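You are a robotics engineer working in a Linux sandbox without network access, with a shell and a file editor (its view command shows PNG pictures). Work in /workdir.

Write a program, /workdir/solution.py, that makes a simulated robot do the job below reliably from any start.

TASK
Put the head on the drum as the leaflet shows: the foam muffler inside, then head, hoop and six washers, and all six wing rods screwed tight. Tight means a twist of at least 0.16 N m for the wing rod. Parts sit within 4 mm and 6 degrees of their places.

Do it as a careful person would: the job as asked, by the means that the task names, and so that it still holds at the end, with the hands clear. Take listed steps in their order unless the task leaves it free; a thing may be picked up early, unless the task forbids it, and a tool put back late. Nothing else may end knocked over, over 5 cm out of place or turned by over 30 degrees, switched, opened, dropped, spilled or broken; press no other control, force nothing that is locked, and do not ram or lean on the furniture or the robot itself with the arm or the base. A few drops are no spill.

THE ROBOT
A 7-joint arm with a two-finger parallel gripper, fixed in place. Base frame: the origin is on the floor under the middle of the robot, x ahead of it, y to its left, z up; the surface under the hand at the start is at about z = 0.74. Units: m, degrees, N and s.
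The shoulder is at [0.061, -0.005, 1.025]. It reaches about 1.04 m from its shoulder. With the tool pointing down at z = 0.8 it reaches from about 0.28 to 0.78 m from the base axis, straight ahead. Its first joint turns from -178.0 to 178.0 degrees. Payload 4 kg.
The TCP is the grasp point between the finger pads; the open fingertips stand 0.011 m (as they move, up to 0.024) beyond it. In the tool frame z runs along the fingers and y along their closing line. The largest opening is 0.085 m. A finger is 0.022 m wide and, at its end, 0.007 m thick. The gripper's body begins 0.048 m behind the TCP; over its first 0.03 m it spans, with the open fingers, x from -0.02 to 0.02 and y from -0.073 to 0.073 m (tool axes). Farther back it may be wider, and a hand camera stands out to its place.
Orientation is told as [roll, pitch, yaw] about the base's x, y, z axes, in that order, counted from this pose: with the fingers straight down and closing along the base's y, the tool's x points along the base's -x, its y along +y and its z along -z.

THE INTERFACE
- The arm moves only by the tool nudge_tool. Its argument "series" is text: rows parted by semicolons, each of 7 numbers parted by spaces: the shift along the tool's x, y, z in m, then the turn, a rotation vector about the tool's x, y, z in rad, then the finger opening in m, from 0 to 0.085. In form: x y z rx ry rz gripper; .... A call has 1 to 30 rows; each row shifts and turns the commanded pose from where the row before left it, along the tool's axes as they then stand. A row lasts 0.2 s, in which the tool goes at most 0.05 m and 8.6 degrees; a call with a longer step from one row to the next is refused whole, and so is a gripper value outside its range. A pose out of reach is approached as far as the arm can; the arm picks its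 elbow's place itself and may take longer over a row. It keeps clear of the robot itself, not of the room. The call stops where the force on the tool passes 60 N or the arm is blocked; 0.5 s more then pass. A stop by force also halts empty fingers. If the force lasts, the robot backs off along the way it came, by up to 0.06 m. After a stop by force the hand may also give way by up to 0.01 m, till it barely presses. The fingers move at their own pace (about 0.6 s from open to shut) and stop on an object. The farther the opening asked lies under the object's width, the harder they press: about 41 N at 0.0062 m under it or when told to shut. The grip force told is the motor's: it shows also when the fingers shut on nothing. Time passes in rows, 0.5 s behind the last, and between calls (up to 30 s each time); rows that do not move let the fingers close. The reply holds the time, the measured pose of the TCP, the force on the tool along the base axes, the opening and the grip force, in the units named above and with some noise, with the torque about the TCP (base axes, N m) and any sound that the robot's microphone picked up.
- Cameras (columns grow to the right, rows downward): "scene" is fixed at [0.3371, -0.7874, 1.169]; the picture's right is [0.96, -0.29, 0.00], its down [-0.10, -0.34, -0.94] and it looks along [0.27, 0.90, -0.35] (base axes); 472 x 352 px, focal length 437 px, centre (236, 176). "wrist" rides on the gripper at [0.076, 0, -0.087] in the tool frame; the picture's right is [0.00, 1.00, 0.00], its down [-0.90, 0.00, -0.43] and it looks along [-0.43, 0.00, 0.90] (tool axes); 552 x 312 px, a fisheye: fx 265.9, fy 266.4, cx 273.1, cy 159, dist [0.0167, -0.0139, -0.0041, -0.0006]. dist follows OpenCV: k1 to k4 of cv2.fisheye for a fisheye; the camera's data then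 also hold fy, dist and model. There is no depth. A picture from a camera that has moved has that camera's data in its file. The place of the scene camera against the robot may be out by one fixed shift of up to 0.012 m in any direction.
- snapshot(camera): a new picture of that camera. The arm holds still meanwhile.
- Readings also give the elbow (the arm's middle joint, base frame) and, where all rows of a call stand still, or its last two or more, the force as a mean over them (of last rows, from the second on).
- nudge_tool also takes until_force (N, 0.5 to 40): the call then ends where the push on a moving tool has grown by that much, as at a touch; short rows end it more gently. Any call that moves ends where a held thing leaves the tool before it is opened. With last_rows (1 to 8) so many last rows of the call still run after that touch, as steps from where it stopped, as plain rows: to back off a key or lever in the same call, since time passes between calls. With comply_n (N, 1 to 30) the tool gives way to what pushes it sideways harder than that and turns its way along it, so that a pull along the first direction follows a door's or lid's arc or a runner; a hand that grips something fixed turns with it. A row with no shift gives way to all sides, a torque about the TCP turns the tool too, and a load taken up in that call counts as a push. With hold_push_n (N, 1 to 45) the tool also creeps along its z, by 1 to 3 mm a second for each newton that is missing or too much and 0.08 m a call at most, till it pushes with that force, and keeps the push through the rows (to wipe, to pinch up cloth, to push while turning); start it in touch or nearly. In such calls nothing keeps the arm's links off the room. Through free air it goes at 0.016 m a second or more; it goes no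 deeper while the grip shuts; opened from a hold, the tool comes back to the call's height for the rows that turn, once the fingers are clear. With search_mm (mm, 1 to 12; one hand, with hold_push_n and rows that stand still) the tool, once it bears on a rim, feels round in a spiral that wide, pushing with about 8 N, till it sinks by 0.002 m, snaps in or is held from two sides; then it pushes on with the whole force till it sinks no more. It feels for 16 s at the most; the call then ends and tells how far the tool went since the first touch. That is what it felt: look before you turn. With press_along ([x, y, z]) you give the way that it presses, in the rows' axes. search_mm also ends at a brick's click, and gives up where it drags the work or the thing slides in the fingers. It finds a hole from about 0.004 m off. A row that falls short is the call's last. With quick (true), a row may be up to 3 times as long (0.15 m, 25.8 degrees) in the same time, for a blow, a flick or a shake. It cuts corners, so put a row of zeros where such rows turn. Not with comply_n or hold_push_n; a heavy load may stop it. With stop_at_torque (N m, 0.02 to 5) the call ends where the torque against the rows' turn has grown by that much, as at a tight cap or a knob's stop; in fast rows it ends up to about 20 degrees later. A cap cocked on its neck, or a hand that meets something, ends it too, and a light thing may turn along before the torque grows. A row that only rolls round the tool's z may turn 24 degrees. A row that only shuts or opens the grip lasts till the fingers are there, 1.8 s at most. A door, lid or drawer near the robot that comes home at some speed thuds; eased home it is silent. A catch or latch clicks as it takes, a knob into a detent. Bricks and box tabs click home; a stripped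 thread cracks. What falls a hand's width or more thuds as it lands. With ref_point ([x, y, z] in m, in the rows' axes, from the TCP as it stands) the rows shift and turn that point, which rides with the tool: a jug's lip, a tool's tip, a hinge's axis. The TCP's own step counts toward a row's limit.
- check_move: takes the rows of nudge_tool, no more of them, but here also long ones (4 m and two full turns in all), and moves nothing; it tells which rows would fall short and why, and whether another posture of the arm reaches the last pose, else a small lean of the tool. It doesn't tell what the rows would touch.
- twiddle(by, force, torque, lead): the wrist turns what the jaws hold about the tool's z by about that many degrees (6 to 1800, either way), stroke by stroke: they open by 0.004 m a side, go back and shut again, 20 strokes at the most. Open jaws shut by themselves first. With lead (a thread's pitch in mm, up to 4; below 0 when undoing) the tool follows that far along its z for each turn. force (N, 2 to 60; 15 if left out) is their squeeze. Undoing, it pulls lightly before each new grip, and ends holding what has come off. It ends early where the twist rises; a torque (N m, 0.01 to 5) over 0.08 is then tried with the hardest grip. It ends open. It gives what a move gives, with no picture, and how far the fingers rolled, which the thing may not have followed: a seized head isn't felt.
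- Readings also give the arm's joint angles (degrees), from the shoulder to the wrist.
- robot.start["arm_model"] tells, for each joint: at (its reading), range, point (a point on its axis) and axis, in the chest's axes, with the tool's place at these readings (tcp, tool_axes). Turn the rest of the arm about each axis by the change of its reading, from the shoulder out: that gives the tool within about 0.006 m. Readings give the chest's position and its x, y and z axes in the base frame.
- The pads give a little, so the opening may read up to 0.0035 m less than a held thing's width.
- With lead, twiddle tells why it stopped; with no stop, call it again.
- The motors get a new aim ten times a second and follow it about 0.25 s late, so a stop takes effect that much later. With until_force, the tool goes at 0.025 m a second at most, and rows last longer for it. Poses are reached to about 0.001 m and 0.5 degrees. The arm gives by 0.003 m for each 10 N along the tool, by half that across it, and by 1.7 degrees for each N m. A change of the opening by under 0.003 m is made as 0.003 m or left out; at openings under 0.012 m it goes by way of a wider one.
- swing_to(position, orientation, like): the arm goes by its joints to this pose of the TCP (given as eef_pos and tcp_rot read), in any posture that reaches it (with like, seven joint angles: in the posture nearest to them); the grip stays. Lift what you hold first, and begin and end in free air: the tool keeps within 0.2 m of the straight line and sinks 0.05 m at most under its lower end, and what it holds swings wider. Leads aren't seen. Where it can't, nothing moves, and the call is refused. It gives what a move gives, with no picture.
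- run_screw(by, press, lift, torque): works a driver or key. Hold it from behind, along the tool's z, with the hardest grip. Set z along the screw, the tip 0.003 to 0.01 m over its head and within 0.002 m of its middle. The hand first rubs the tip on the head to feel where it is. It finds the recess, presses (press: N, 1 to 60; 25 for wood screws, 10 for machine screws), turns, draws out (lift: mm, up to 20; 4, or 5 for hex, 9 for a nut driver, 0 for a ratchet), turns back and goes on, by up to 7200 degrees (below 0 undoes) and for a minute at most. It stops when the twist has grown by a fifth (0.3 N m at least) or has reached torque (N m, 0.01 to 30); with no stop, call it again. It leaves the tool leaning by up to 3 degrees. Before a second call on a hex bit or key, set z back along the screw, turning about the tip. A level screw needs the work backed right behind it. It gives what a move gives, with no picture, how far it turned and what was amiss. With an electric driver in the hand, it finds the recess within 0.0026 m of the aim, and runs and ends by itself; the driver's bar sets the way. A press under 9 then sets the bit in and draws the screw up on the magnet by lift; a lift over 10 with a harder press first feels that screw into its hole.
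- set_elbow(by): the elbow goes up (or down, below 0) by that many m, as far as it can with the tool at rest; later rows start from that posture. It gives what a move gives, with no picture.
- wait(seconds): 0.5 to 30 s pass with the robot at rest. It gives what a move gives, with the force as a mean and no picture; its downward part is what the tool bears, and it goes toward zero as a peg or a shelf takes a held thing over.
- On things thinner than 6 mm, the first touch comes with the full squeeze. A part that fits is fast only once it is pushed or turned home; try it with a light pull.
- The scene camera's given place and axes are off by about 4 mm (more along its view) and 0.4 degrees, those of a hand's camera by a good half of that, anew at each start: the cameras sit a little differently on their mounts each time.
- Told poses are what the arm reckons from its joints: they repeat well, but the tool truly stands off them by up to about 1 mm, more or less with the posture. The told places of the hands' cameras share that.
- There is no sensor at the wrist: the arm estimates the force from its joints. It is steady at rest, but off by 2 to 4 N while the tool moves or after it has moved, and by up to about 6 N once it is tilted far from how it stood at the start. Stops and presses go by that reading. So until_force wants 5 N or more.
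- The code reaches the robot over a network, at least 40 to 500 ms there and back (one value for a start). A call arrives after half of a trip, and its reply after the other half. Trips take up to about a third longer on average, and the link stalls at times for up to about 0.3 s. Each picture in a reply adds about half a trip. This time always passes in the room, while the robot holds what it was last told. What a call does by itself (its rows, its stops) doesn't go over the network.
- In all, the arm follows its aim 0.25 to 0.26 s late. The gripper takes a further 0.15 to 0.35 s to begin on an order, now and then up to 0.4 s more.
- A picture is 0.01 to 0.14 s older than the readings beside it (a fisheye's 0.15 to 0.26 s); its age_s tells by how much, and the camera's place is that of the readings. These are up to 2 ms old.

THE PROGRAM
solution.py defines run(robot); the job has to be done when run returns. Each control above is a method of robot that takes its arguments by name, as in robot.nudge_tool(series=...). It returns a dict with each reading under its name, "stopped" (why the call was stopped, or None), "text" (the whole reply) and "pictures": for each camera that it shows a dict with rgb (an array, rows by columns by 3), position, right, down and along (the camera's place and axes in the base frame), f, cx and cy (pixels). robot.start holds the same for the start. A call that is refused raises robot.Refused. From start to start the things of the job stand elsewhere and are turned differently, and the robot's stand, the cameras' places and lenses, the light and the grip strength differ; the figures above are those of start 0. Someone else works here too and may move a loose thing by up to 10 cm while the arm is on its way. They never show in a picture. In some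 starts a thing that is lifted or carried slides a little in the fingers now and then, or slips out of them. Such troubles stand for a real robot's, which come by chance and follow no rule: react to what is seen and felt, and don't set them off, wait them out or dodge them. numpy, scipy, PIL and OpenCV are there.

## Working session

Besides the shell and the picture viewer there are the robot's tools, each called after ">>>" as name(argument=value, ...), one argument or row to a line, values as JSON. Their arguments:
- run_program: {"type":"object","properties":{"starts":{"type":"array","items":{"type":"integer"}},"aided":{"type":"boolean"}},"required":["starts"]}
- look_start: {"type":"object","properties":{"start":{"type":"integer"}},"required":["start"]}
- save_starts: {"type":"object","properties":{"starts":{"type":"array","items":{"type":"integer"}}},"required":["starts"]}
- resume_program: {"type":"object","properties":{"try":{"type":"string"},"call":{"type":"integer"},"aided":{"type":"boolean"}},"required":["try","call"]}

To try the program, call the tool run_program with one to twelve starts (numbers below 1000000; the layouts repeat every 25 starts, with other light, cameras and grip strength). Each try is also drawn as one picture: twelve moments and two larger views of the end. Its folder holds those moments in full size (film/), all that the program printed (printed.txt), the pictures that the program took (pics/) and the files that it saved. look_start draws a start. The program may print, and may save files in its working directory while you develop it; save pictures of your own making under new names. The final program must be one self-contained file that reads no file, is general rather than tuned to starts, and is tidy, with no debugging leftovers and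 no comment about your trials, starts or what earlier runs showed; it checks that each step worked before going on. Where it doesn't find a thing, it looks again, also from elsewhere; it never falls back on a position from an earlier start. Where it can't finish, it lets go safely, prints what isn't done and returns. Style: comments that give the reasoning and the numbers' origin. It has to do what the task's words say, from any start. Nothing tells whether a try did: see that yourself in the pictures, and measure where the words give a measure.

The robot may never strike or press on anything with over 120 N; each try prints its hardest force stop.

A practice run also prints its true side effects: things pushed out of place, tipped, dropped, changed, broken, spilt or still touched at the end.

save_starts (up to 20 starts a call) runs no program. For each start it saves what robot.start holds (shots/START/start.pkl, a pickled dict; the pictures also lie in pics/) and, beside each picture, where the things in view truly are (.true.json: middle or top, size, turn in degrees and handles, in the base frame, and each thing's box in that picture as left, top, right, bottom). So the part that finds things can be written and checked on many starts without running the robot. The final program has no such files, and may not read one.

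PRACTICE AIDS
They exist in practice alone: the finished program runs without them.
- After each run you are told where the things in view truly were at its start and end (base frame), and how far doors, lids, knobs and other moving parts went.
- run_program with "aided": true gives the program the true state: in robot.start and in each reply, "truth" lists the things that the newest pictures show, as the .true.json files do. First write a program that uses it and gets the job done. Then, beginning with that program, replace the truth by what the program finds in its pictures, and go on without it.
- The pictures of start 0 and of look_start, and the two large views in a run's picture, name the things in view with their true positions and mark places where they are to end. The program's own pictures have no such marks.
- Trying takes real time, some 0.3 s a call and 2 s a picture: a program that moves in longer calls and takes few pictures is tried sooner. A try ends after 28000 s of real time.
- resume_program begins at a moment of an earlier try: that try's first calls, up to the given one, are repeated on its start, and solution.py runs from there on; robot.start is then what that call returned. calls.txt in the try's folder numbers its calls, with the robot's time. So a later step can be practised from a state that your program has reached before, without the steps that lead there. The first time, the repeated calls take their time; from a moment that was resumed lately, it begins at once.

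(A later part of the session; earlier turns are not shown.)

>>> run_program(
  starts=[375,376,377,378,379,380,381,382,383,384,385,386],
)

```text
start 375: the program ran to its end; ended at 2423 s after 1384 calls; force stops 0; side effects: none; picture: runs/043_start375/film.png
truly, at the start (base frame, m): drum head middle [0.73, 0.36, 0.794], turned -90.0 degrees; foam muffler middle [0.507, -0.07, 0.77], turned 41.0 degrees; sleeve washer middle [0.566, -0.115, 0.773], turned -90.0 degrees; drum hoop middle [0.733, -0.23, 0.769], turned -90.0 degrees; sleeve washer middle [0.566, -0.16, 0.773], turned -90.0 degrees; sleeve washer middle [0.566, -0.25, 0.773], turned -90.0 degrees; sleeve washer middle [0.566, -0.205, 0.773], turned -90.0 degrees; sleeve washer middle [0.566, -0.295, 0.773], turned -90.0 degrees; sleeve washer middle [0.566, -0.34, 0.773], turned -90.0 degrees; wing rod middle [0.506, 0.319, 0.747], turned -73.0 degrees; wing rod middle [0.488, 0.46, 0.747], turned 39.0 degrees; wing rod middle [0.46, 0.469, 0.75], turned 120.0 degrees; wing rod middle [0.527, 0.203, 0.748], turned 19.0 degrees; wing rod middle [0.543, 0.356, 0.772], turned -91.0 degrees; wing rod middle [0.566, 0.282, 0.79], turned 0.0 degrees
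truly, at the end (base frame, m): drum head middle [0.742, 0.069, 0.824], turned -108.0 degrees; sleeve washer middle [0.863, 0.065, 0.831], turned -38.0 degrees; drum hoop middle [0.743, 0.068, 0.829], turned -92.0 degrees; sleeve washer middle [0.806, 0.171, 0.831], turned -16.0 degrees; sleeve washer middle [0.621, 0.072, 0.831], turned -72.0 degrees; sleeve washer middle [0.685, 0.175, 0.831], turned -128.0 degrees; sleeve washer middle [0.679, -0.035, 0.831], turned -28.0 degrees; sleeve washer middle [0.8, -0.038, 0.831], turned -120.0 degrees; wing rod middle [0.621, 0.072, 0.835], turned -71.0 degrees; wing rod middle [0.805, 0.171, 0.835], turned 71.0 degrees; wing rod middle [0.678, -0.035, 0.835], turned 82.0 degrees; wing rod middle [0.684, 0.175, 0.835], turned 118.0 degrees; wing rod middle [0.799, -0.038, 0.835], turned -112.0 degrees; wing rod middle [0.862, 0.065, 0.835], turned -73.0 degrees; drum shell middle [0.741, 0.068, 0.791], turned -92.0 degrees; drum work board middle [0.708, 0.065, 0.769], turned -90.0 degrees
The head is on the drum, and all six rods are tight.

start 376: the program ran to its end; ended at 3135 s after 2016 calls; force stops 0; side effects: none; picture: runs/043_start376/film.png
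truly, at the start (base frame, m): drum head middle [0.68, 0.31, 0.794], turned -90.0 degrees; foam muffler middle [0.457, -0.088, 0.77], turned 141.0 degrees; sleeve washer middle [0.516, -0.165, 0.773], turned -90.0 degrees; drum hoop middle [0.683, -0.28, 0.769], turned -90.0 degrees; sleeve washer middle [0.516, -0.21, 0.773], turned -90.0 degrees; sleeve washer middle [0.516, -0.3, 0.773], turned -90.0 degrees; sleeve washer middle [0.516, -0.255, 0.773], turned -90.0 degrees; sleeve washer middle [0.516, -0.345, 0.773], turned -90.0 degrees; sleeve washer middle [0.516, -0.39, 0.773], turned -90.0 degrees; wing rod middle [0.455, 0.215, 0.747], turned -97.0 degrees; wing rod middle [0.478, 0.351, 0.748], turned -152.0 degrees; wing rod middle [0.556, 0.491, 0.747], turned -57.0 degrees; wing rod middle [0.541, 0.171, 0.761], turned 158.0 degrees; wing rod middle [0.449, 0.316, 0.747], turned -130.0 degrees; wing rod middle [0.537, 0.222, 0.789], turned -25.0 degrees
truly, at the end (base frame, m): drum head middle [0.692, 0.013, 0.824], turned -105.0 degrees; sleeve washer middle [0.813, 0.017, 0.831], turned -66.0 degrees; drum hoop middle [0.693, 0.014, 0.829], turned -29.0 degrees; sleeve washer middle [0.75, 0.12, 0.831], turned -10.0 degrees; sleeve washer middle [0.571, 0.011, 0.831], turned -59.0 degrees; sleeve washer middle [0.629, 0.117, 0.831], turned -119.0 degrees; sleeve washer middle [0.634, -0.092, 0.831], turned -24.0 degrees; sleeve washer middle [0.755, -0.09, 0.831], turned -113.0 degrees; wing rod middle [0.749, 0.12, 0.835], turned 40.0 degrees; wing rod middle [0.633, -0.092, 0.835], turned -114.0 degrees; wing rod middle [0.628, 0.117, 0.835], turned -77.0 degrees; wing rod middle [0.754, -0.09, 0.835], turned 83.0 degrees; wing rod middle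 [0.812, 0.017, 0.835], turned -103.0 degrees; wing rod middle [0.57, 0.011, 0.835], turned -103.0 degrees; drum shell middle [0.691, 0.014, 0.791], turned -89.0 degrees; drum work board middle [0.658, 0.015, 0.769], turned -90.0 degrees
The head is on the drum, and all six rods are tight.

start 377: the program ran to its end; ended at 2514 s after 1453 calls; force stops 0; side effects: none; picture: runs/043_start377/film.png
truly, at the start (base frame, m): drum head middle [0.68, 0.36, 0.794], turned -90.0 degrees; foam muffler middle [0.503, -0.045, 0.784], turned -100.0 degrees; sleeve washer middle [0.516, -0.115, 0.773], turned -90.0 degrees; drum hoop middle [0.683, -0.23, 0.769], turned -90.0 degrees; sleeve washer middle [0.516, -0.16, 0.773], turned -90.0 degrees; sleeve washer middle [0.516, -0.25, 0.773], turned -90.0 degrees; sleeve washer middle [0.516, -0.205, 0.773], turned -90.0 degrees; sleeve washer middle [0.516, -0.295, 0.773], turned -90.0 degrees; sleeve washer middle [0.516, -0.34, 0.773], turned -90.0 degrees; wing rod middle [0.453, 0.299, 0.747], turned -34.0 degrees; wing rod middle [0.458, 0.411, 0.747], turned -77.0 degrees; wing rod middle [0.482, 0.448, 0.758], turned -90.0 degrees; wing rod middle [0.495, 0.218, 0.761], turned 5.0 degrees; wing rod middle [0.442, 0.5, 0.747], turned -59.0 degrees; wing rod middle [0.54, 0.311, 0.764], turned -84.0 degrees; drum work board middle [0.658, 0.065, 0.769], turned -90.0 degrees
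truly, at the end (base frame, m): drum head middle [0.69, 0.065, 0.824], turned -107.0 degrees; sleeve washer middle [0.812, 0.063, 0.831], turned -91.0 degrees; drum hoop middle [0.692, 0.065, 0.829], turned -31.0 degrees; sleeve washer middle [0.753, 0.169, 0.831], turned -13.0 degrees; sleeve washer middle [0.57, 0.066, 0.831], turned -76.0 degrees; sleeve washer middle [0.632, 0.17, 0.831], turned -94.0 degrees; sleeve washer middle [0.63, -0.04, 0.831], turned -25.0 degrees; sleeve washer middle [0.751, -0.041, 0.831], turned -93.0 degrees; wing rod middle [0.629, -0.04, 0.835], turned -21.0 degrees; wing rod middle [0.811, 0.063, 0.835], turned -162.0 degrees; wing rod middle [0.752, 0.169, 0.835], turned -48.0 degrees; wing rod middle [0.57, 0.066, 0.835], turned -55.0 degrees; wing rod middle [0.75, -0.041, 0.835], turned -111.0 degrees; wing rod middle [0.631, 0.17, 0.835], turned 75.0 degrees; drum shell middle [0.691, 0.064, 0.791], turned -91.0 degrees; drum work board middle [0.658, 0.065, 0.769], turned -90.0 degrees
The head is on the drum, and all six rods are tight.

start 378: the program ran to its end; ended at 2242 s after 1358 calls; force stops 0; side effects: none; picture: runs/043_start378/film.png
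truly, at the start (base frame, m): drum head middle [0.68, 0.46, 0.794], turned -90.0 degrees; foam muffler middle [0.428, 0.034, 0.77], turned -19.0 degrees; sleeve washer middle [0.516, -0.015, 0.773], turned -90.0 degrees; drum hoop middle [0.683, -0.13, 0.769], turned -90.0 degrees; sleeve washer middle [0.516, -0.06, 0.773], turned -90.0 degrees; sleeve washer middle [0.516, -0.15, 0.773], turned -90.0 degrees; sleeve washer middle [0.516, -0.105, 0.773], turned -90.0 degrees; sleeve washer middle [0.516, -0.195, 0.773], turned -90.0 degrees; sleeve washer middle [0.516, -0.24, 0.773], turned -90.0 degrees; wing rod middle [0.516, 0.429, 0.79], turned 0.0 degrees; wing rod middle [0.446, 0.451, 0.747], turned 155.0 degrees; wing rod middle [0.448, 0.387, 0.747], turned 144.0 degrees; wing rod middle [0.57, 0.311, 0.761], turned -153.0 degrees; wing rod middle [0.477, 0.586, 0.747], turned -14.0 degrees; wing rod middle [0.516, 0.382, 0.79], turned 0.0 degrees
truly, at the end (base frame, m): drum head middle [0.692, 0.168, 0.824], turned -108.0 degrees; sleeve washer middle [0.813, 0.174, 0.831], turned -82.0 degrees; drum hoop middle [0.692, 0.167, 0.829], turned -87.0 degrees; sleeve washer middle [0.746, 0.275, 0.831], turned -9.0 degrees; sleeve washer middle [0.571, 0.16, 0.831], turned -76.0 degrees; sleeve washer middle [0.625, 0.269, 0.831], turned -131.0 degrees; sleeve washer middle [0.638, 0.059, 0.831], turned -10.0 degrees; sleeve washer middle [0.758, 0.066, 0.831], turned -120.0 degrees; wing rod middle [0.625, 0.268, 0.835], turned -36.0 degrees; wing rod middle [0.758, 0.066, 0.835], turned -102.0 degrees; wing rod middle [0.57, 0.16, 0.835], turned -45.0 degrees; wing rod middle [0.745, 0.276, 0.835], turned 65.0 degrees; wing rod middle [0.637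, 0.059, 0.835], turned 63.0 degrees; wing rod middle [0.812, 0.174, 0.835], turned -79.0 degrees; drum shell middle [0.691, 0.167, 0.791], turned -87.0 degrees; drum work board middle [0.658, 0.165, 0.769], turned -90.0 degrees
At 120 s, the move was stopped: stopped in row 3: the held thing left the tool; the commanded pose is now the measured one. Getting clear to try again.
At 174 s, the move was stopped: stopped in row 7: the held thing left the tool; the commanded pose is now the measured one. Getting clear to try again.
At 216 s, the move was stopped: stopped in row 7: the held thing left the tool; the commanded pose is now the measured one. Getting clear to try again.
The head is on the drum, and all six rods are tight.

start 379: the program ran to its end; ended at 2395 s after 1383 calls; force stops 0; side effects: none; picture: runs/043_start379/film.png
truly, at the start (base frame, m): drum head middle [0.68, 0.26, 0.794], turned -90.0 degrees; foam muffler middle [0.43, -0.14, 0.77], turned -128.0 degrees; sleeve washer middle [0.516, -0.215, 0.773], turned -90.0 degrees; drum hoop middle [0.683, -0.33, 0.769], turned -90.0 degrees; sleeve washer middle [0.516, -0.26, 0.773], turned -90.0 degrees; sleeve washer middle [0.516, -0.35, 0.773], turned -90.0 degrees; sleeve washer middle [0.516, -0.305, 0.773], turned -90.0 degrees; sleeve washer middle [0.516, -0.395, 0.773], turned -90.0 degrees; sleeve washer middle [0.516, -0.44, 0.773], turned -90.0 degrees; wing rod middle [0.466, 0.284, 0.747], turned 128.0 degrees; wing rod middle [0.387, 0.275, 0.747], turned 131.0 degrees; wing rod middle [0.369, 0.395, 0.747], turned 179.0 degrees; wing rod middle [0.525, 0.115, 0.79], turned -82.0 degrees; wing rod middle [0.491, 0.426, 0.747], turned -123.0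 degrees; wing rod middle [0.551, 0.166, 0.761], turned 9.0 degrees; drum shell middle [0.693, -0.035, 0.791], turned -90.0 degrees
truly, at the end (base frame, m): drum head middle [0.691, -0.039, 0.824], turned -106.0 degrees; sleeve washer middle [0.812, -0.035, 0.831], turned -61.0 degrees; drum hoop middle [0.692, -0.038, 0.829], turned -88.0 degrees; sleeve washer middle [0.749, 0.068, 0.831], turned -19.0 degrees; sleeve washer middle [0.57, -0.042, 0.831], turned -38.0 degrees; sleeve washer middle [0.628, 0.065, 0.831], turned -117.0 degrees; sleeve washer middle [0.634, -0.145, 0.831], turned 12.0 degrees; sleeve washer middle [0.755, -0.142, 0.831], turned -114.0 degrees; wing rod middle [0.812, -0.035, 0.835], turned -106.0 degrees; wing rod middle [0.754, -0.142, 0.835], turned -114.0 degrees; wing rod middle [0.748, 0.068, 0.835], turned 83.0 degrees; wing rod middle [0.627, 0.065, 0.835], turned -89.0 degrees; wing rod middle [0.633, -0.145, 0.835], turned -132.0 degrees; wing rod middle [0.57, -0.042, 0.835], turned 118.0 degrees; drum shell middle [0.691, -0.038, 0.791], turned -88.0 degrees; drum work board middle [0.658, -0.035, 0.769], turned -90.0 degrees
The head is on the drum, and all six rods are tight.

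start 380: the program ran to its end; ended at 3016 s after 1683 calls; force stops 0; side effects: none; picture: runs/043_start380/film.png
truly, at the start (base frame, m): drum head middle [0.226, 0.806, 0.794], turned -45.0 degrees; foam muffler middle [0.409, 0.4, 0.784], turned -135.0 degrees; sleeve washer middle [0.446, 0.354, 0.773], turned -45.0 degrees; drum hoop middle [0.646, 0.391, 0.769], turned -45.0 degrees; sleeve washer middle [0.478, 0.323, 0.773], turned -45.0 degrees; sleeve washer middle [0.542, 0.259, 0.773], turned -45.0 degrees; sleeve washer middle [0.51, 0.291, 0.773], turned -45.0 degrees; sleeve washer middle [0.573, 0.227, 0.773], turned -45.0 degrees; sleeve washer middle [0.605, 0.195, 0.773], turned -45.0 degrees; wing rod middle [0.118, 0.655, 0.789], turned -58.0 degrees; wing rod middle [0.037, 0.7, 0.751], turned -23.0 degrees; wing rod middle [0.071, 0.622, 0.747], turned 70.0 degrees; wing rod middle [0.183, 0.534, 0.747], turned -74.0 degrees; wing rod middle [0.017, 0.803, 0.757], turned 25.0 degrees; wing rod middle [0.194, 0.656, 0.761], turned -148.0 degrees
truly, at the end (base frame, m): drum head middle [0.443, 0.6, 0.824], turned -23.0 degrees; sleeve washer middle [0.516, 0.698, 0.831], turned 30.0 degrees; drum hoop middle [0.444, 0.601, 0.829], turned -37.0 degrees; sleeve washer middle [0.396, 0.712, 0.831], turned 37.0 degrees; sleeve washer middle [0.371, 0.504, 0.831], turned -10.0 degrees; sleeve washer middle [0.323, 0.616, 0.831], turned -81.0 degrees; sleeve washer middle [0.491, 0.49, 0.831], turned 11.0 degrees; sleeve washer middle [0.564, 0.587, 0.831], turned -50.0 degrees; wing rod middle [0.371, 0.504, 0.835], turned -111.0 degrees; wing rod middle [0.323, 0.615, 0.835], turned 170.0 degrees; wing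 rod middle [0.516, 0.697, 0.835], turned 54.0 degrees; wing rod middle [0.563, 0.586, 0.835], turned -60.0 degrees; wing rod middle [0.491, 0.489, 0.835], turned -136.0 degrees; wing rod middle [0.395, 0.712, 0.835], turned -161.0 degrees; drum shell middle [0.443, 0.601, 0.791], turned -37.0 degrees; drum work board middle [0.419, 0.582, 0.769], turned -45.0 degrees
The head is on the drum, and all six rods are tight.

start 381: the program ran to its end; ended at 2184 s after 1223 calls; force stops 0; side effects: none; picture: runs/043_start381/film.png
truly, at the start (base frame, m): drum head middle [0.806, -0.226, 0.794], turned -135.0 degrees; foam muffler middle [0.534, -0.172, 0.77], turned 3.0 degrees; sleeve washer middle [0.354, -0.446, 0.773], turned -135.0 degrees; drum hoop middle [0.391, -0.646, 0.769], turned -135.0 degrees; sleeve washer middle [0.322, -0.478, 0.773], turned -135.0 degrees; sleeve washer middle [0.259, -0.542, 0.773], turned -135.0 degrees; sleeve washer middle [0.291, -0.51, 0.773], turned -135.0 degrees; sleeve washer middle [0.227, -0.573, 0.773], turned -135.0 degrees; sleeve washer middle [0.195, -0.605, 0.773], turned -135.0 degrees; wing rod middle [0.594, -0.083, 0.747], turned 108.0 degrees; wing rod middle [0.71, 0.017, 0.747], turned -68.0 degrees; wing rod middle [0.735, -0.066, 0.79], turned -45.0 degrees; wing rod middle [0.602, -0.199, 0.79], turned -45.0 degrees; wing rod middle [0.661, -0.071, 0.747], turned -87.0 degrees; wing rod middle [0.591, -0.15, 0.747], turned 104.0 degrees; drum work board middle [0.582, -0.419, 0.769], turned -135.0 degrees
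truly, at the end (base frame, m): drum head middle [0.601, -0.438, 0.824], turned -157.0 degrees; sleeve washer middle [0.689, -0.521, 0.831], turned 168.0 degrees; drum hoop middle [0.602, -0.439, 0.829], turned -73.0 degrees; sleeve washer middle [0.717, -0.404, 0.831], turned -67.0 degrees; sleeve washer middle [0.513, -0.356, 0.831], turned -111.0 degrees; sleeve washer middle [0.629, -0.321, 0.831], turned -162.0 degrees; sleeve washer middle [0.485, -0.473, 0.831], turned -37.0 degrees; sleeve washer middle [0.573, -0.556, 0.831], turned 167.0 degrees; wing rod middle [0.573, -0.556, 0.835], turned -166.0 degrees; wing rod middle [0.485, -0.473, 0.835], turned 58.0 degrees; wing rod middle [0.716, -0.403, 0.835], turned -103.0 degrees; wing rod middle [0.512, -0.355, 0.835], turned -95.0 degrees; wing rod middle [0.628, -0.32, 0.835], turned 50.0 degrees; wing rod middle [0.689, -0.521, 0.835], turned -157.0 degrees; drum shell middle [0.601, -0.438, 0.791], turned -133.0 degrees; drum work board middle [0.582, -0.419, 0.769], turned -135.0 degrees
The head is on the drum, and all six rods are tight.

start 382: the program ran to its end; ended at 2229 s after 1366 calls; force stops 0; side effects: none; picture: runs/043_start382/film.png
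truly, at the start (base frame, m): drum head middle [0.68, 0.36, 0.794], turned -90.0 degrees; foam muffler middle [0.42, -0.031, 0.77], turned -150.0 degrees; sleeve washer middle [0.516, -0.115, 0.773], turned -90.0 degrees; drum hoop middle [0.683, -0.23, 0.769], turned -90.0 degrees; sleeve washer middle [0.516, -0.16, 0.773], turned -90.0 degrees; sleeve washer middle [0.516, -0.25, 0.773], turned -90.0 degrees; sleeve washer middle [0.516, -0.205, 0.773], turned -90.0 degrees; sleeve washer middle [0.516, -0.295, 0.773], turned -90.0 degrees; sleeve washer middle [0.516, -0.34, 0.773], turned -90.0 degrees; wing rod middle [0.351, 0.466, 0.747], turned 124.0 degrees; wing rod middle [0.427, 0.502, 0.747], turned -82.0 degrees; wing rod middle [0.419, 0.338, 0.747], turned 20.0 degrees; wing rod middle [0.591, 0.219, 0.761], turned 68.0 degrees; wing rod middle [0.464, 0.396, 0.747], turned -135.0 degrees; wing rod middle [0.516, 0.282, 0.79], turned 0.0 degrees; drum shell middle [0.693, 0.065, 0.791], turned -90.0 degrees
truly, at the end (base frame, m): drum head middle [0.691, 0.064, 0.824], turned -111.0 degrees; sleeve washer middle [0.812, 0.068, 0.831], turned -85.0 degrees; drum hoop middle [0.692, 0.064, 0.829], turned -88.0 degrees; sleeve washer middle [0.749, 0.171, 0.831], turned -12.0 degrees; sleeve washer middle [0.571, 0.061, 0.831], turned -48.0 degrees; sleeve washer middle [0.628, 0.167, 0.831], turned -62.0 degrees; sleeve washer middle [0.634, -0.042, 0.831], turned -26.0 degrees; sleeve washer middle [0.755, -0.038, 0.831], turned -128.0 degrees; wing rod middle [0.748, 0.171, 0.835], turned 44.0 degrees; wing rod middle [0.627, 0.167, 0.835], turned 122.0 degrees; wing rod middle [0.633, -0.042, 0.835], turned 86.0 degrees; wing rod middle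 [0.754, -0.038, 0.835], turned 87.0 degrees; wing rod middle [0.57, 0.061, 0.835], turned -38.0 degrees; wing rod middle [0.812, 0.068, 0.835], turned -85.0 degrees; drum shell middle [0.691, 0.064, 0.791], turned -88.0 degrees; drum work board middle [0.658, 0.065, 0.769], turned -90.0 degrees
The head is on the drum, and all six rods are tight.

start 383: the program ran to its end; ended at 2613 s after 1428 calls; force stops 0; side effects: none; picture: runs/043_start383/film.png
truly, at the start (base frame, m): drum head middle [0.73, 0.16, 0.794], turned -90.0 degrees; foam muffler middle [0.506, -0.25, 0.77], turned -49.0 degrees; sleeve washer middle [0.566, -0.315, 0.773], turned -90.0 degrees; drum hoop middle [0.733, -0.43, 0.769], turned -90.0 degrees; sleeve washer middle [0.566, -0.36, 0.773], turned -90.0 degrees; sleeve washer middle [0.566, -0.45, 0.773], turned -90.0 degrees; sleeve washer middle [0.566, -0.405, 0.773], turned -90.0 degrees; sleeve washer middle [0.566, -0.495, 0.773], turned -90.0 degrees; sleeve washer middle [0.566, -0.54, 0.773], turned -90.0 degrees; wing rod middle [0.464, 0.197, 0.747], turned 4.0 degrees; wing rod middle [0.466, 0.263, 0.747], turned 97.0 degrees; wing rod middle [0.504, 0.264, 0.747], turned 102.0 degrees; wing rod middle [0.487, -0.039, 0.747], turned -48.0 degrees; wing rod middle [0.516, 0.219, 0.75], turned -107.0 degrees; wing rod middle [0.566, 0.082, 0.79], turned 0.0 degrees; drum work board middle [0.708, -0.135, 0.769], turned -90.0 degrees
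truly, at the end (base frame, m): drum head middle [0.74, -0.137, 0.824], turned -111.0 degrees; sleeve washer middle [0.86, -0.144, 0.831], turned -64.0 degrees; drum hoop middle [0.739, -0.137, 0.829], turned -33.0 degrees; sleeve washer middle [0.805, -0.036, 0.831], turned -1.0 degrees; sleeve washer middle [0.618, -0.13, 0.831], turned -60.0 degrees; sleeve washer middle [0.684, -0.029, 0.831], turned -133.0 degrees; sleeve washer middle [0.673, -0.238, 0.831], turned 3.0 degrees; sleeve washer middle [0.793, -0.245, 0.831], turned -149.0 degrees; wing rod middle [0.684, -0.029, 0.835], turned 90.0 degrees; wing rod middle [0.672, -0.238, 0.835], turned -111.0 degrees; wing rod middle [0.617, -0.13, 0.835], turned 96.0 degrees; wing rod middle [0.805, -0.036, 0.835], turned 104.0 degrees; wing rod middle [0.793, -0.245, 0.835], turned -108.0 degrees; wing rod middle [0.859, -0.144, 0.835], turned -99.0 degrees; drum shell middle [0.738, -0.137, 0.791], turned -93.0 degrees; drum work board middle [0.708, -0.135, 0.769], turned -90.0 degrees
At 707 s, the move was stopped: stopped in row 6: the held thing left the tool; the commanded pose is now the measured one. Getting clear to try again.
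At 1726 s, a rod didn't go through its washer. Getting clear to try again.
The head is on the drum, and all six rods are tight.

start 384: the program ran to its end; ended at 2448 s after 1493 calls; force stops 0; side effects: none; picture: runs/043_start384/film.png
truly, at the start (base frame, m): drum head middle [0.68, 0.31, 0.794], turned -90.0 degrees; foam muffler middle [0.423, -0.115, 0.77], turned 67.0 degrees; sleeve washer middle [0.516, -0.165, 0.773], turned -90.0 degrees; drum hoop middle [0.683, -0.28, 0.769], turned -90.0 degrees; sleeve washer middle [0.516, -0.21, 0.773], turned -90.0 degrees; sleeve washer middle [0.516, -0.3, 0.773], turned -90.0 degrees; sleeve washer middle [0.516, -0.255, 0.773], turned -90.0 degrees; sleeve washer middle [0.516, -0.345, 0.773], turned -90.0 degrees; sleeve washer middle [0.516, -0.39, 0.773], turned -90.0 degrees; wing rod middle [0.383, 0.371, 0.747], turned -85.0 degrees; wing rod middle [0.438, 0.248, 0.747], turned -139.0 degrees; wing rod middle [0.484, 0.429, 0.749], turned 159.0 degrees; wing rod middle [0.472, 0.166, 0.747], turned -173.0 degrees; wing rod middle [0.516, 0.232, 0.79], turned 0.0 degrees; purple towel middle [0.486, 0.573, 0.761], its own corners [[0.474, 0.488, 0.744], [0.41, 0.558, 0.745], [0.387, 0.708, 0.719], [0.663, 0.63, 0.748]], 35% lying open
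truly, at the end (base frame, m): drum head middle [0.691, 0.016, 0.824], turned -108.0 degrees; sleeve washer middle [0.812, 0.012, 0.831], turned -133.0 degrees; drum hoop middle [0.691, 0.017, 0.829], turned -32.0 degrees; sleeve washer middle [0.755, 0.119, 0.831], turned -14.0 degrees; sleeve washer middle [0.57, 0.022, 0.831], turned -61.0 degrees; sleeve washer middle [0.634, 0.124, 0.831], turned -126.0 degrees; sleeve washer middle [0.626, -0.085, 0.831], turned -35.0 degrees; sleeve washer middle [0.747, -0.09, 0.831], turned -117.0 degrees; wing rod middle [0.755, 0.119, 0.835], turned 37.0 degrees; wing rod middle [0.634, 0.124, 0.835], turned -126.0 degrees; wing rod middle [0.625, -0.086, 0.835], turned 93.0 degrees; wing rod middle [0.569, 0.022, 0.835], turned 119.0 degrees; wing rod middle [0.746, -0.09, 0.835], turned 65.0 degrees; wing rod middle [0.811, 0.012, 0.835], turned -92.0 degrees; drum shell middle [0.69, 0.017, 0.791], turned -92.0 degrees; drum work board middle [0.658, 0.015, 0.769], turned -90.0 degrees
At 678 s, the fingers missed a thing. Getting clear to try again.
The head is on the drum, and all six rods are tight.

start 385: the program ran to its end; ended at 3606 s after 2793 calls; force stops 0; side effects: none; picture: runs/043_start385/film.png
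truly, at the start (base frame, m): drum head middle [0.68, 0.26, 0.794], turned -90.0 degrees; foam muffler middle [0.446, -0.161, 0.77], turned -140.0 degrees; sleeve washer middle [0.516, -0.215, 0.773], turned -90.0 degrees; drum hoop middle [0.683, -0.33, 0.769], turned -90.0 degrees; sleeve washer middle [0.516, -0.26, 0.773], turned -90.0 degrees; sleeve washer middle [0.516, -0.35, 0.773], turned -90.0 degrees; sleeve washer middle [0.516, -0.305, 0.773], turned -90.0 degrees; sleeve washer middle [0.516, -0.395, 0.773], turned -90.0 degrees; sleeve washer middle [0.516, -0.44, 0.773], turned -90.0 degrees; wing rod middle [0.432, 0.424, 0.746], turned -16.0 degrees; wing rod middle [0.457, 0.362, 0.747], turned 16.0 degrees; wing rod middle [0.4, 0.335, 0.747], turned -12.0 degrees; wing rod middle [0.516, 0.135, 0.79], turned 0.0 degrees; wing rod middle [0.449, 0.255, 0.747], turned 19.0 degrees; wing rod middle [0.516, 0.182, 0.79], turned 0.0 degrees; purple towel middle [0.486, 0.523, 0.76], its own corners [[0.473, 0.438, 0.744], [0.411, 0.508, 0.745], [0.387, 0.658, 0.719], [0.662, 0.58, 0.748]], 35% lying open
truly, at the end (base frame, m): drum head middle [0.622, -0.035, 0.824], turned -112.0 degrees; sleeve washer middle [0.743, -0.034, 0.831], turned -67.0 degrees; drum hoop middle [0.622, -0.034, 0.829], turned -30.0 degrees; sleeve washer middle [0.682, 0.07, 0.831], turned -3.0 degrees; sleeve washer middle [0.501, -0.034, 0.831], turned -64.0 degrees; sleeve washer middle [0.562, 0.071, 0.831], turned -121.0 degrees; sleeve washer middle [0.561, -0.139, 0.831], turned 7.0 degrees; sleeve washer middle [0.683, -0.139, 0.831], turned -121.0 degrees; wing rod middle [0.434, 0.425, 0.746], turned -12.0 degrees; wing rod middle [0.683, -0.139, 0.84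], turned 78.0 degrees; wing rod middle [0.683, 0.07, 0.839], turned -85.0 degrees; wing rod middle [0.501, -0.034, 0.839], turned -94.0 degrees; wing rod middle [0.562, 0.071, 0.839], turned 96.0 degrees; wing rod middle [0.743, -0.035, 0.839], turned -93.0 degrees; purple towel middle [0.486, 0.523, 0.76], its own corners [[0.473, 0.438, 0.745], [0.411, 0.508, 0.745], [0.387, 0.658, 0.719], [0.662, 0.58, 0.748]], 35% lying open; drum work board middle [0.658, -0.035, 0.769], turned -90.0 degrees
At 406 s, the move was stopped: stopped in row 7: the held thing left the tool; the commanded pose is now the measured one. Getting clear to try again.
At 550 s, the move was stopped: stopped in row 7: the held thing left the tool; the commanded pose is now the measured one. Getting clear to try again.
Stopped because a rod is missing. Not done: starting rod 5, tightening rod 4, tightening rod 1, tightening rod 3, tightening rod 6, tightening rod 2, tightening rod 5, pushing the drum back.

start 386: the program ran to its end; ended at 2172 s after 1300 calls; force stops 0; side effects: none; picture: runs/043_start386/film.png
truly, at the start (base frame, m): drum head middle [0.73, 0.21, 0.794], turned -90.0 degrees; foam muffler middle [0.576, -0.185, 0.784], turned -90.0 degrees; sleeve washer middle [0.566, -0.265, 0.773], turned -90.0 degrees; drum hoop middle [0.733, -0.38, 0.769], turned -90.0 degrees; sleeve washer middle [0.566, -0.31, 0.773], turned -90.0 degrees; sleeve washer middle [0.566, -0.4, 0.773], turned -90.0 degrees; sleeve washer middle [0.566, -0.355, 0.773], turned -90.0 degrees; sleeve washer middle [0.566, -0.445, 0.773], turned -90.0 degrees; sleeve washer middle [0.566, -0.49, 0.773], turned -90.0 degrees; wing rod middle [0.491, 0.361, 0.747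], turned -28.0 degrees; wing rod middle [0.566, 0.32, 0.79], turned 0.0 degrees; wing rod middle [0.474, 0.262, 0.747], turned -44.0 degrees; wing rod middle [0.665, 0.062, 0.761], turned 34.0 degrees; wing rod middle [0.484, 0.113, 0.747], turned -103.0 degrees; wing rod middle [0.566, 0.132, 0.79], turned 0.0 degrees
truly, at the end (base frame, m): drum head middle [0.74, -0.087, 0.824], turned -110.0 degrees; sleeve washer middle [0.862, -0.095, 0.831], turned -70.0 degrees; drum hoop middle [0.741, -0.087, 0.829], turned -94.0 degrees; sleeve washer middle [0.808, 0.014, 0.831], turned -63.0 degrees; sleeve washer middle [0.62, -0.079, 0.831], turned -69.0 degrees; sleeve washer middle [0.687, 0.021, 0.831], turned -124.0 degrees; sleeve washer middle [0.674, -0.188, 0.831], turned -26.0 degrees; sleeve washer middle [0.795, -0.195, 0.831], turned -147.0 degrees; wing rod middle [0.794, -0.195, 0.835], turned -121.0 degrees; wing rod middle [0.673, -0.188, 0.835], turned -109.0 degrees; wing rod middle [0.807, 0.014, 0.835], turned 61.0 degrees; wing rod middle [0.686, 0.022, 0.835], turned 62.0 degrees; wing rod middle [0.619, -0.079, 0.835], turned 111.0 degrees; wing rod middle [0.861, -0.094, 0.835], turned -97.0 degrees; drum shell middle [0.74, -0.087, 0.791], turned -94.0 degrees; drum work board middle [0.708, -0.085, 0.769], turned -90.0 degrees
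The head is on the drum, and all six rods are tight.
```

```bash
cd /workdir; ls runs/043_start385 | head; ls runs/043_start385/pics | wc -l; ls runs/043_start385/pics | head -4; cat runs/043_start385/pics/$(ls runs/043_start385/pics | grep json | sed -n 12p); cat tools/lib.py; cat src/g_rods.py
```

```text
calls.txt
film
film.png
pics
printed.txt
solution.py
1172
000_scene.json
000_scene.png
000_wrist.json
000_wrist.png
{"position": [0.5106, -0.351, 0.9714], "right": [0.772, -0.6356, -0.0007], "down": [-0.6176, -0.7504, 0.2355], "along": [-0.1503, -0.1815, -0.9719], "f": 265.9, "cx": 273.1, "cy": 159.0, "fy": 266.4, "dist": [0.0167, -0.0139, -0.0041, -0.0006], "model": "fisheye", "age_s": 0.226}import pickle,glob,sys,json
for f in sorted(glob.glob('/workdir/src/*.py'))+['/workdir/exp/hooks.py']: exec(compile(open(f).read(),f,'exec'))
LOG=print
np.set_printoptions(precision=4,suppress=True,linewidth=170)
def shots(run,pat='*'):
    return [pickle.load(open(f,'rb')) for f in sorted(glob.glob(f'/workdir/runs/{run}/shot_{pat}.pkl'))]
def circle(c,r,n=90):
    t=np.linspace(0,2*np.pi,n); return np.array(c)+r*np.stack([np.cos(t),np.sin(t),0*t],1)
def overlay(v,curves,sc=4,crop=None):
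    im=cv2.resize(np.clip(v.rgb,0,255).astype(np.uint8),None,fx=sc,fy=sc,interpolation=cv2.INTER_CUBIC)[:,:,::-1].copy()
    cols=[(0,255,0),(255,0,255),(255,255,0),(0,0,255),(255,0,0),(0,255,255)]
    for i,c in enumerate(curves):
        u=(v.project(c)+0.5)*sc-0.5
        for x,y in u:
            if abs(x)<1e4 and abs(y)<1e4: cv2.circle(im,(int(x*16),int(y*16)),16,cols[i%6],-1,cv2.LINE_AA,4)
    if crop is not None:
        x,y,w,h=crop; x=int(np.clip(x-w/2,0,v.width-w)); y=int(np.clip(y-h/2,0,v.height-h))
        im=im[y*sc:(y+h)*sc,x*sc:(x+w)*sc]
    return im
def layout(s):
    th={}
    for cam in ['scene','wrist']:
        for t in json.load(open(f'/workdir/shots/{s%25}/pics/000_{cam}.true.json'))['things']:
            th[(t['name'],tuple(t['centre']))]=t
    th=list(th.values()); yaw={5:45,6:-45}.get(s%25,0)
    sh=[t for t in th if any(n in t['name'] for n in ('shell','hoop','head'))][0]
    off=[0.035,0] if 'shell' in sh['name'] else [0.025,-0.295] if 'hoop' in sh['name'] else [0.022,0.295]
    return at(sh['centre'],0)-turn(UP,yaw)@[*off,0],yaw,th

def mkview(s,mount=np.zeros(6),gain=None,screens=()):
    if 'pictures' in s:
        pic=s['pictures']['wrist']; hand=(np.array(s['eef_pos']),Rotation.from_euler("xyz", s["tcp_rot"], degrees=True).as_matrix() @ DOWN,s['opening'])
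    else: pic=s['pic']; hand=(s['p'],s['R'],s['opening'])
    return View(pic,mount,colour_gain(pic['rgb']) if gain is None else gain,hand,screens)
def mont(ims,cols,out='/workdir/view/a.png'):
    H=max(i.shape[0] for i in ims);W=max(i.shape[1] for i in ims)
    ims=[cv2.copyMakeBorder(i if i.ndim==3 else cv2.cvtColor(i,cv2.COLOR_GRAY2BGR),0,H-i.shape[0],0,W-i.shape[1],0) for i in ims]
    while len(ims)%cols: ims.append(np.zeros_like(ims[0]))
    cv2.imwrite(out,np.vstack([np.hstack(ims[i:i+cols]) for i in range(0,len(ims),cols)]))
def u8(x,lo=0,hi=1): return np.clip((x-lo)/(hi-lo)*255,0,255).astype(np.uint8)
def bgr(v): return np.clip(v.rgb,0,255).astype(np.uint8)[:,:,::-1].copy()
class FakeRobot:
    class Refused(Exception): pass
    def __init__(s,start): s.start=pickle.load(open(f'/workdir/shots/{start%25}/start.pkl','rb'))
def bench_at(run,n):
    s=shots(run,'%03d'%n)[0]; b=Bench(FakeRobot(int(run.split('start')[1])))
    b.mount,b.gain=s['mount'],s['gain']; b.board=Board(*s['board'])
    b.shell,b.head,b.hoop,b.muffler=s['shell'],s['head'],s['hoop'],s['muffler']
    if b.head is not None and len(b.head)==3: b.head=(b.head,np.eye(3))
    if b.muffler is not None and len(b.muffler)==3: b.muffler=None
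    a=b.arm; a.p,a.R,a.q=s['p'],s['R'],s['q']; a.rebase()
    return b,s


# ---------------------------------------------------------------------------- finding the wing rods

class Rod:
    """A wing rod. Its frame sits in the middle of the wing, with z toward the tip and x along the wing.
    The wing is 32 x 7 mm and reaches from z = -7 to 9 mm, then come a neck, a collar and the shank."""
    TOP, COLLAR, TIP = -0.007, 0.023, 0.058
    SHAPE = Shape([np.array([(sx * x, sy * 0.0035, z) for sx in (-1, 1) for sy in (-1, 1) for x, z in
                             ((0.0145, -0.007), (0.016, -0.005), (0.016, 0.0035), (0.0145, 0.0055), (0.005, 0.009))]),
                   barrel(0.0038, 0.009, 0.02, 12), barrel(0.0063, 0.02, COLLAR, 12),
                   np.vstack([barrel(0.00225, COLLAR, 0.054, 12), ring(0.001, TIP, n=6)])], "rod")
    STEM_SHAPE = Shape(SHAPE.parts[2:], "rod")
    # Balls that fill the wing and the stem.
    WING = np.array([(x, y, z, 0.0015) for x in np.linspace(-0.0135, 0.0135, 6) for y in (-0.002, 0.002)
                     for z in (-0.005, -0.0005, 0.004)])
    STEM = np.array([(0, 0, z, 0.004 if z < 0.023 else 0.00225) for z in np.linspace(0.011, 0.056, 16)])
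    BALLS = np.vstack([WING, STEM])

    def __init__(self, p, R, hole=None, merit=0.0, share=0.0):
        self.p, self.R, self.hole, self.merit, self.share = p, R, hole, merit, share
        self.axis, self.tip = R[:, 2], p + R[:, 2] * self.TIP
        self.score = merit + 400 * share        # a rod in plain view has about 650
        neck, collar = p + 0.007 * self.axis, p + self.COLLAR * self.axis
        self.solids = [Box(p, R, [0.016, 0.0035, 0.007]), Cylinder(neck, collar, 0.005),
                       Cylinder(collar, self.tip, 0.00225)]

    def parts(self):
        return [self.p + part @ self.R.T for part in self.SHAPE.parts]

    def polished(self, views, play):
        p, R, share = fit(views, self.SHAPE, self.p, self.R, play, spans=(3, 2, 2))
        return Rod(p, R, self.hole, self.merit, share)


def rod_merit(views, evidence, places, axes):
    """For rods at these poses: the area (mm2, as a mean over the pictures) of rod-like pixels that each
    would cover, less that of others."""
    points = places[:, None] + Rod.BALLS[:, :3] @ axes.transpose(0, 2, 1)
    n, merit = len(Rod.WING), np.zeros(len(places))
    for view, image in zip(views, evidence):
        sight = np.abs(unit(places.mean(0) - view.origin) @ axes)
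        pixels = view.project(points)
        values = view.sample(image, pixels) * view.shows(points, pixels)
        merit += values[:, :n].mean(1) * (sight @ [7 * 14, 32 * 14, 32 * 7])
        merit += values[:, n:] @ Rod.STEM[:, 3] * 6000 * np.sqrt(1.0001 - sight[:, 2] ** 2)
    return merit / len(views)


def loose_rod(views, evidence, spot, solids, seed):
    """The rod that best fits the pictures with its wing near the spot: random tries, narrowed down in
    rounds about the best few of them. Cutting into a solid or floating costs merit."""
    rng = np.random.default_rng(seed)
    axes = Rotation.random(1500, rng).as_matrix()
    rise = axes[:, 2, 2]        # its tip may point down or a little up, or it may stand on its wing
    axes = axes[((rise < 0.5) | (rise > 0.9)) & (spot[2] + Rod.TIP * rise > TABLE - 0.008)]
    places = spot + rng.normal(0, 0.002 * (seed + 1), (len(axes), 3))
    for spread, kept in ((1, 24), (0.8, 16), (0.6, 10), (0.45, 6), (0.3, 4), (0.2, 3), (0.1, 2), (0, 1)):
        gap = clearance(places, axes, Rod.BALLS, solids)
        merit = rod_merit(views, evidence, places, axes) - 20000 * np.maximum(np.abs(gap) - 0.0015, 0)
        best = np.resize(np.argsort(-merit)[:kept], 300)
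        size = spread * (np.arange(300) >= kept)[:, None] * rng.uniform(0.3, 1.2, (300, 1))
        places = places[best] + size * rng.normal(0, 0.003, (300, 3))
        axes = axes[best] @ Rotation.from_rotvec(size * rng.normal(0, [0.12, 0.12, 0.5], (300, 3))).as_matrix()
    return Rod(places[0], axes[0], None, merit.max()).polished(views, [0.002] * 3 + [8] * 3)


def settled(rod, views, solids):
    """Pictures tell a rod's slope only to 3 degrees, which is 3 mm at its tip. But one that lies flat rests on its
    wing and its collar: then it slopes up by 6 degrees, and the wing's middle is 4.2 mm over the floor."""
    R = frame(heading(bearing(rod.axis)) + UP * np.tan(np.radians(6)), UP)
    for floor in (TABLE, Board.TOP, Board.RACK_TOP, FILM_TOP):
        p = at(rod.p, floor + 0.0042)
        if abs(rod.p[2] - p[2]) < 0.005 and angle(rod.axis, R[:, 2]) < 7 and abs(rod.R[2, 0]) < 0.2 \
                and abs(clearance(p, R, Rod.BALLS, solids)) < 0.001:
            flat = Rod(p, R, None, rod.merit).polished(views, [0.002, 0.002, 0, 0, 0, 5])
            return flat if flat.share > rod.share - 0.1 else rod
    return rod


def rod_evidence(view):
    return (cv2.GaussianBlur(view.rod, (0, 0), 1.0) - 0.4) * view.free


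def film_evidence(view, centre):
    """The like for the top of the drum, where a rod is darker than the film and lighter than its black dot."""
    pixels = np.dstack(np.meshgrid(np.arange(view.width), np.arange(view.height)))
    radius, log = np.linalg.norm(view.on_level(pixels, centre[2]) - centre, axis=-1), view.log[..., 1]
    film, dot = (radius > 0.035) & (radius < 0.097) & (view.free > 0), (radius < 0.029) & (view.free > 0)
    odd = np.where(dot, log - np.median(log[dot] if dot.any() else 0), cv2.dilate(log * film, np.ones((25, 25))) - log)
    return np.float32(np.clip((odd - 0.2) / 0.3, 0, 1) - 0.4) * (film | dot) * (view.red < 0.2)


def erase(view, image, parts):
    """Blanks what the picture shows of these convex parts."""
    mask = np.zeros(image.shape, np.uint8)
    for part in parts:
        cv2.fillConvexPoly(mask, cv2.convexHull(view.project(part).round().astype(np.int32)), 1)
    image[cv2.dilate(mask, np.ones((5, 5))) > 0] = 0


def seen_hole(view, hole):
    """Where an empty hole of the rack shows in the picture, if it does."""
    if angle(view.origin - hole, UP) < 35:
        p, _, share = fit([view], HOLE, hole, np.eye(3), [0.006, 0.006, 0, 0, 0, 0], (7, 4, 2, 2))
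        around = view.project(p + ring(0.0055))        # bare wood, or it is a rod's neck in its collar
        if share > 0.85 and view.sample(view.free, around).min() > 0.5 and view.sample(view.rod, around).mean() < 0.25:
            return p
    return None


def racked_rod(view, board, k):
    """The rod that a picture from above shows in this hole of the rack, if any."""
    hole, axes = board.rack_holes[k], np.array([frame(-UP, heading(yaw)) for yaw in range(0, 180, 5)])
    place = hole + UP * Rod.COLLAR
    merit = rod_merit([view], [rod_evidence(view)], np.tile(place, (len(axes), 1)), axes)
    rod = Rod(place, axes[merit.argmax()], k, merit.max()).polished([view], [0.002, 0.002, 0, 0, 0, 8])
    REJECT(rod, rod.merit > 25 and rod.share > 0.5)
    return rod if rod.merit > 25 and rod.share > 0.5 and seen_hole(view, hole) is None else None


def find_rods(views, evidence, board, corner, far_corner, floors, others, least):
    """All loose rods of at least that score whose wings are in this part of the board's frame, on the table or
    one of the floors, and not in one of the other things."""
    def blobs(points):
        return votes(views, [cv2.GaussianBlur(image, (0, 0), 3.5) for image in evidence], points)

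    rods = []
    points = board.grid(corner, far_corner, 0.004, np.arange(TABLE + 0.004, 0.86, 0.005))
    # A wing is at most half its length off what it rests on, or a neck's length over the rack.
    gap = gaps(points[:, None], 0, floors)
    points = points[(gap > 0.002) & ((gap < 0.018) | (board.rack.distance(points) < 0.03))]
    points = points[gaps(points[:, None], 0, others) > 0.002]
    for spot in peaks(points, blobs(points), 0.05, 0.012)[:40]:
        near = [k for k, view in enumerate(views) if view.shows(spot, view.project(spot))]
        near = sorted(near, key=lambda k: np.linalg.norm(views[k].origin - spot))[:4]
        if len(near) < 2 or blobs(spot[None])[0] < 0.04:        # it was part of a rod found before
            continue
        tries = []
        for seed in range(5):
            tries.append(loose_rod([views[k] for k in near], [evidence[k] for k in near], spot, floors + others, seed))
            rod = max(tries, key=lambda rod: rod.score)
            if rod.share > 0.65 or rod.merit < 25 * seed:       # plainly right, or nothing there
                break
        REJECT(rod, rod.merit > 90 and rod.share > 0.3 and rod.score > least)
        if rod.merit > 90 and rod.share > 0.3 and rod.score > least:
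            rods.append(settled(rod, [views[k] for k in near], floors))
            for view, image in zip(views, evidence):
                erase(view, image, rods[-1].parts())
    return rods
```

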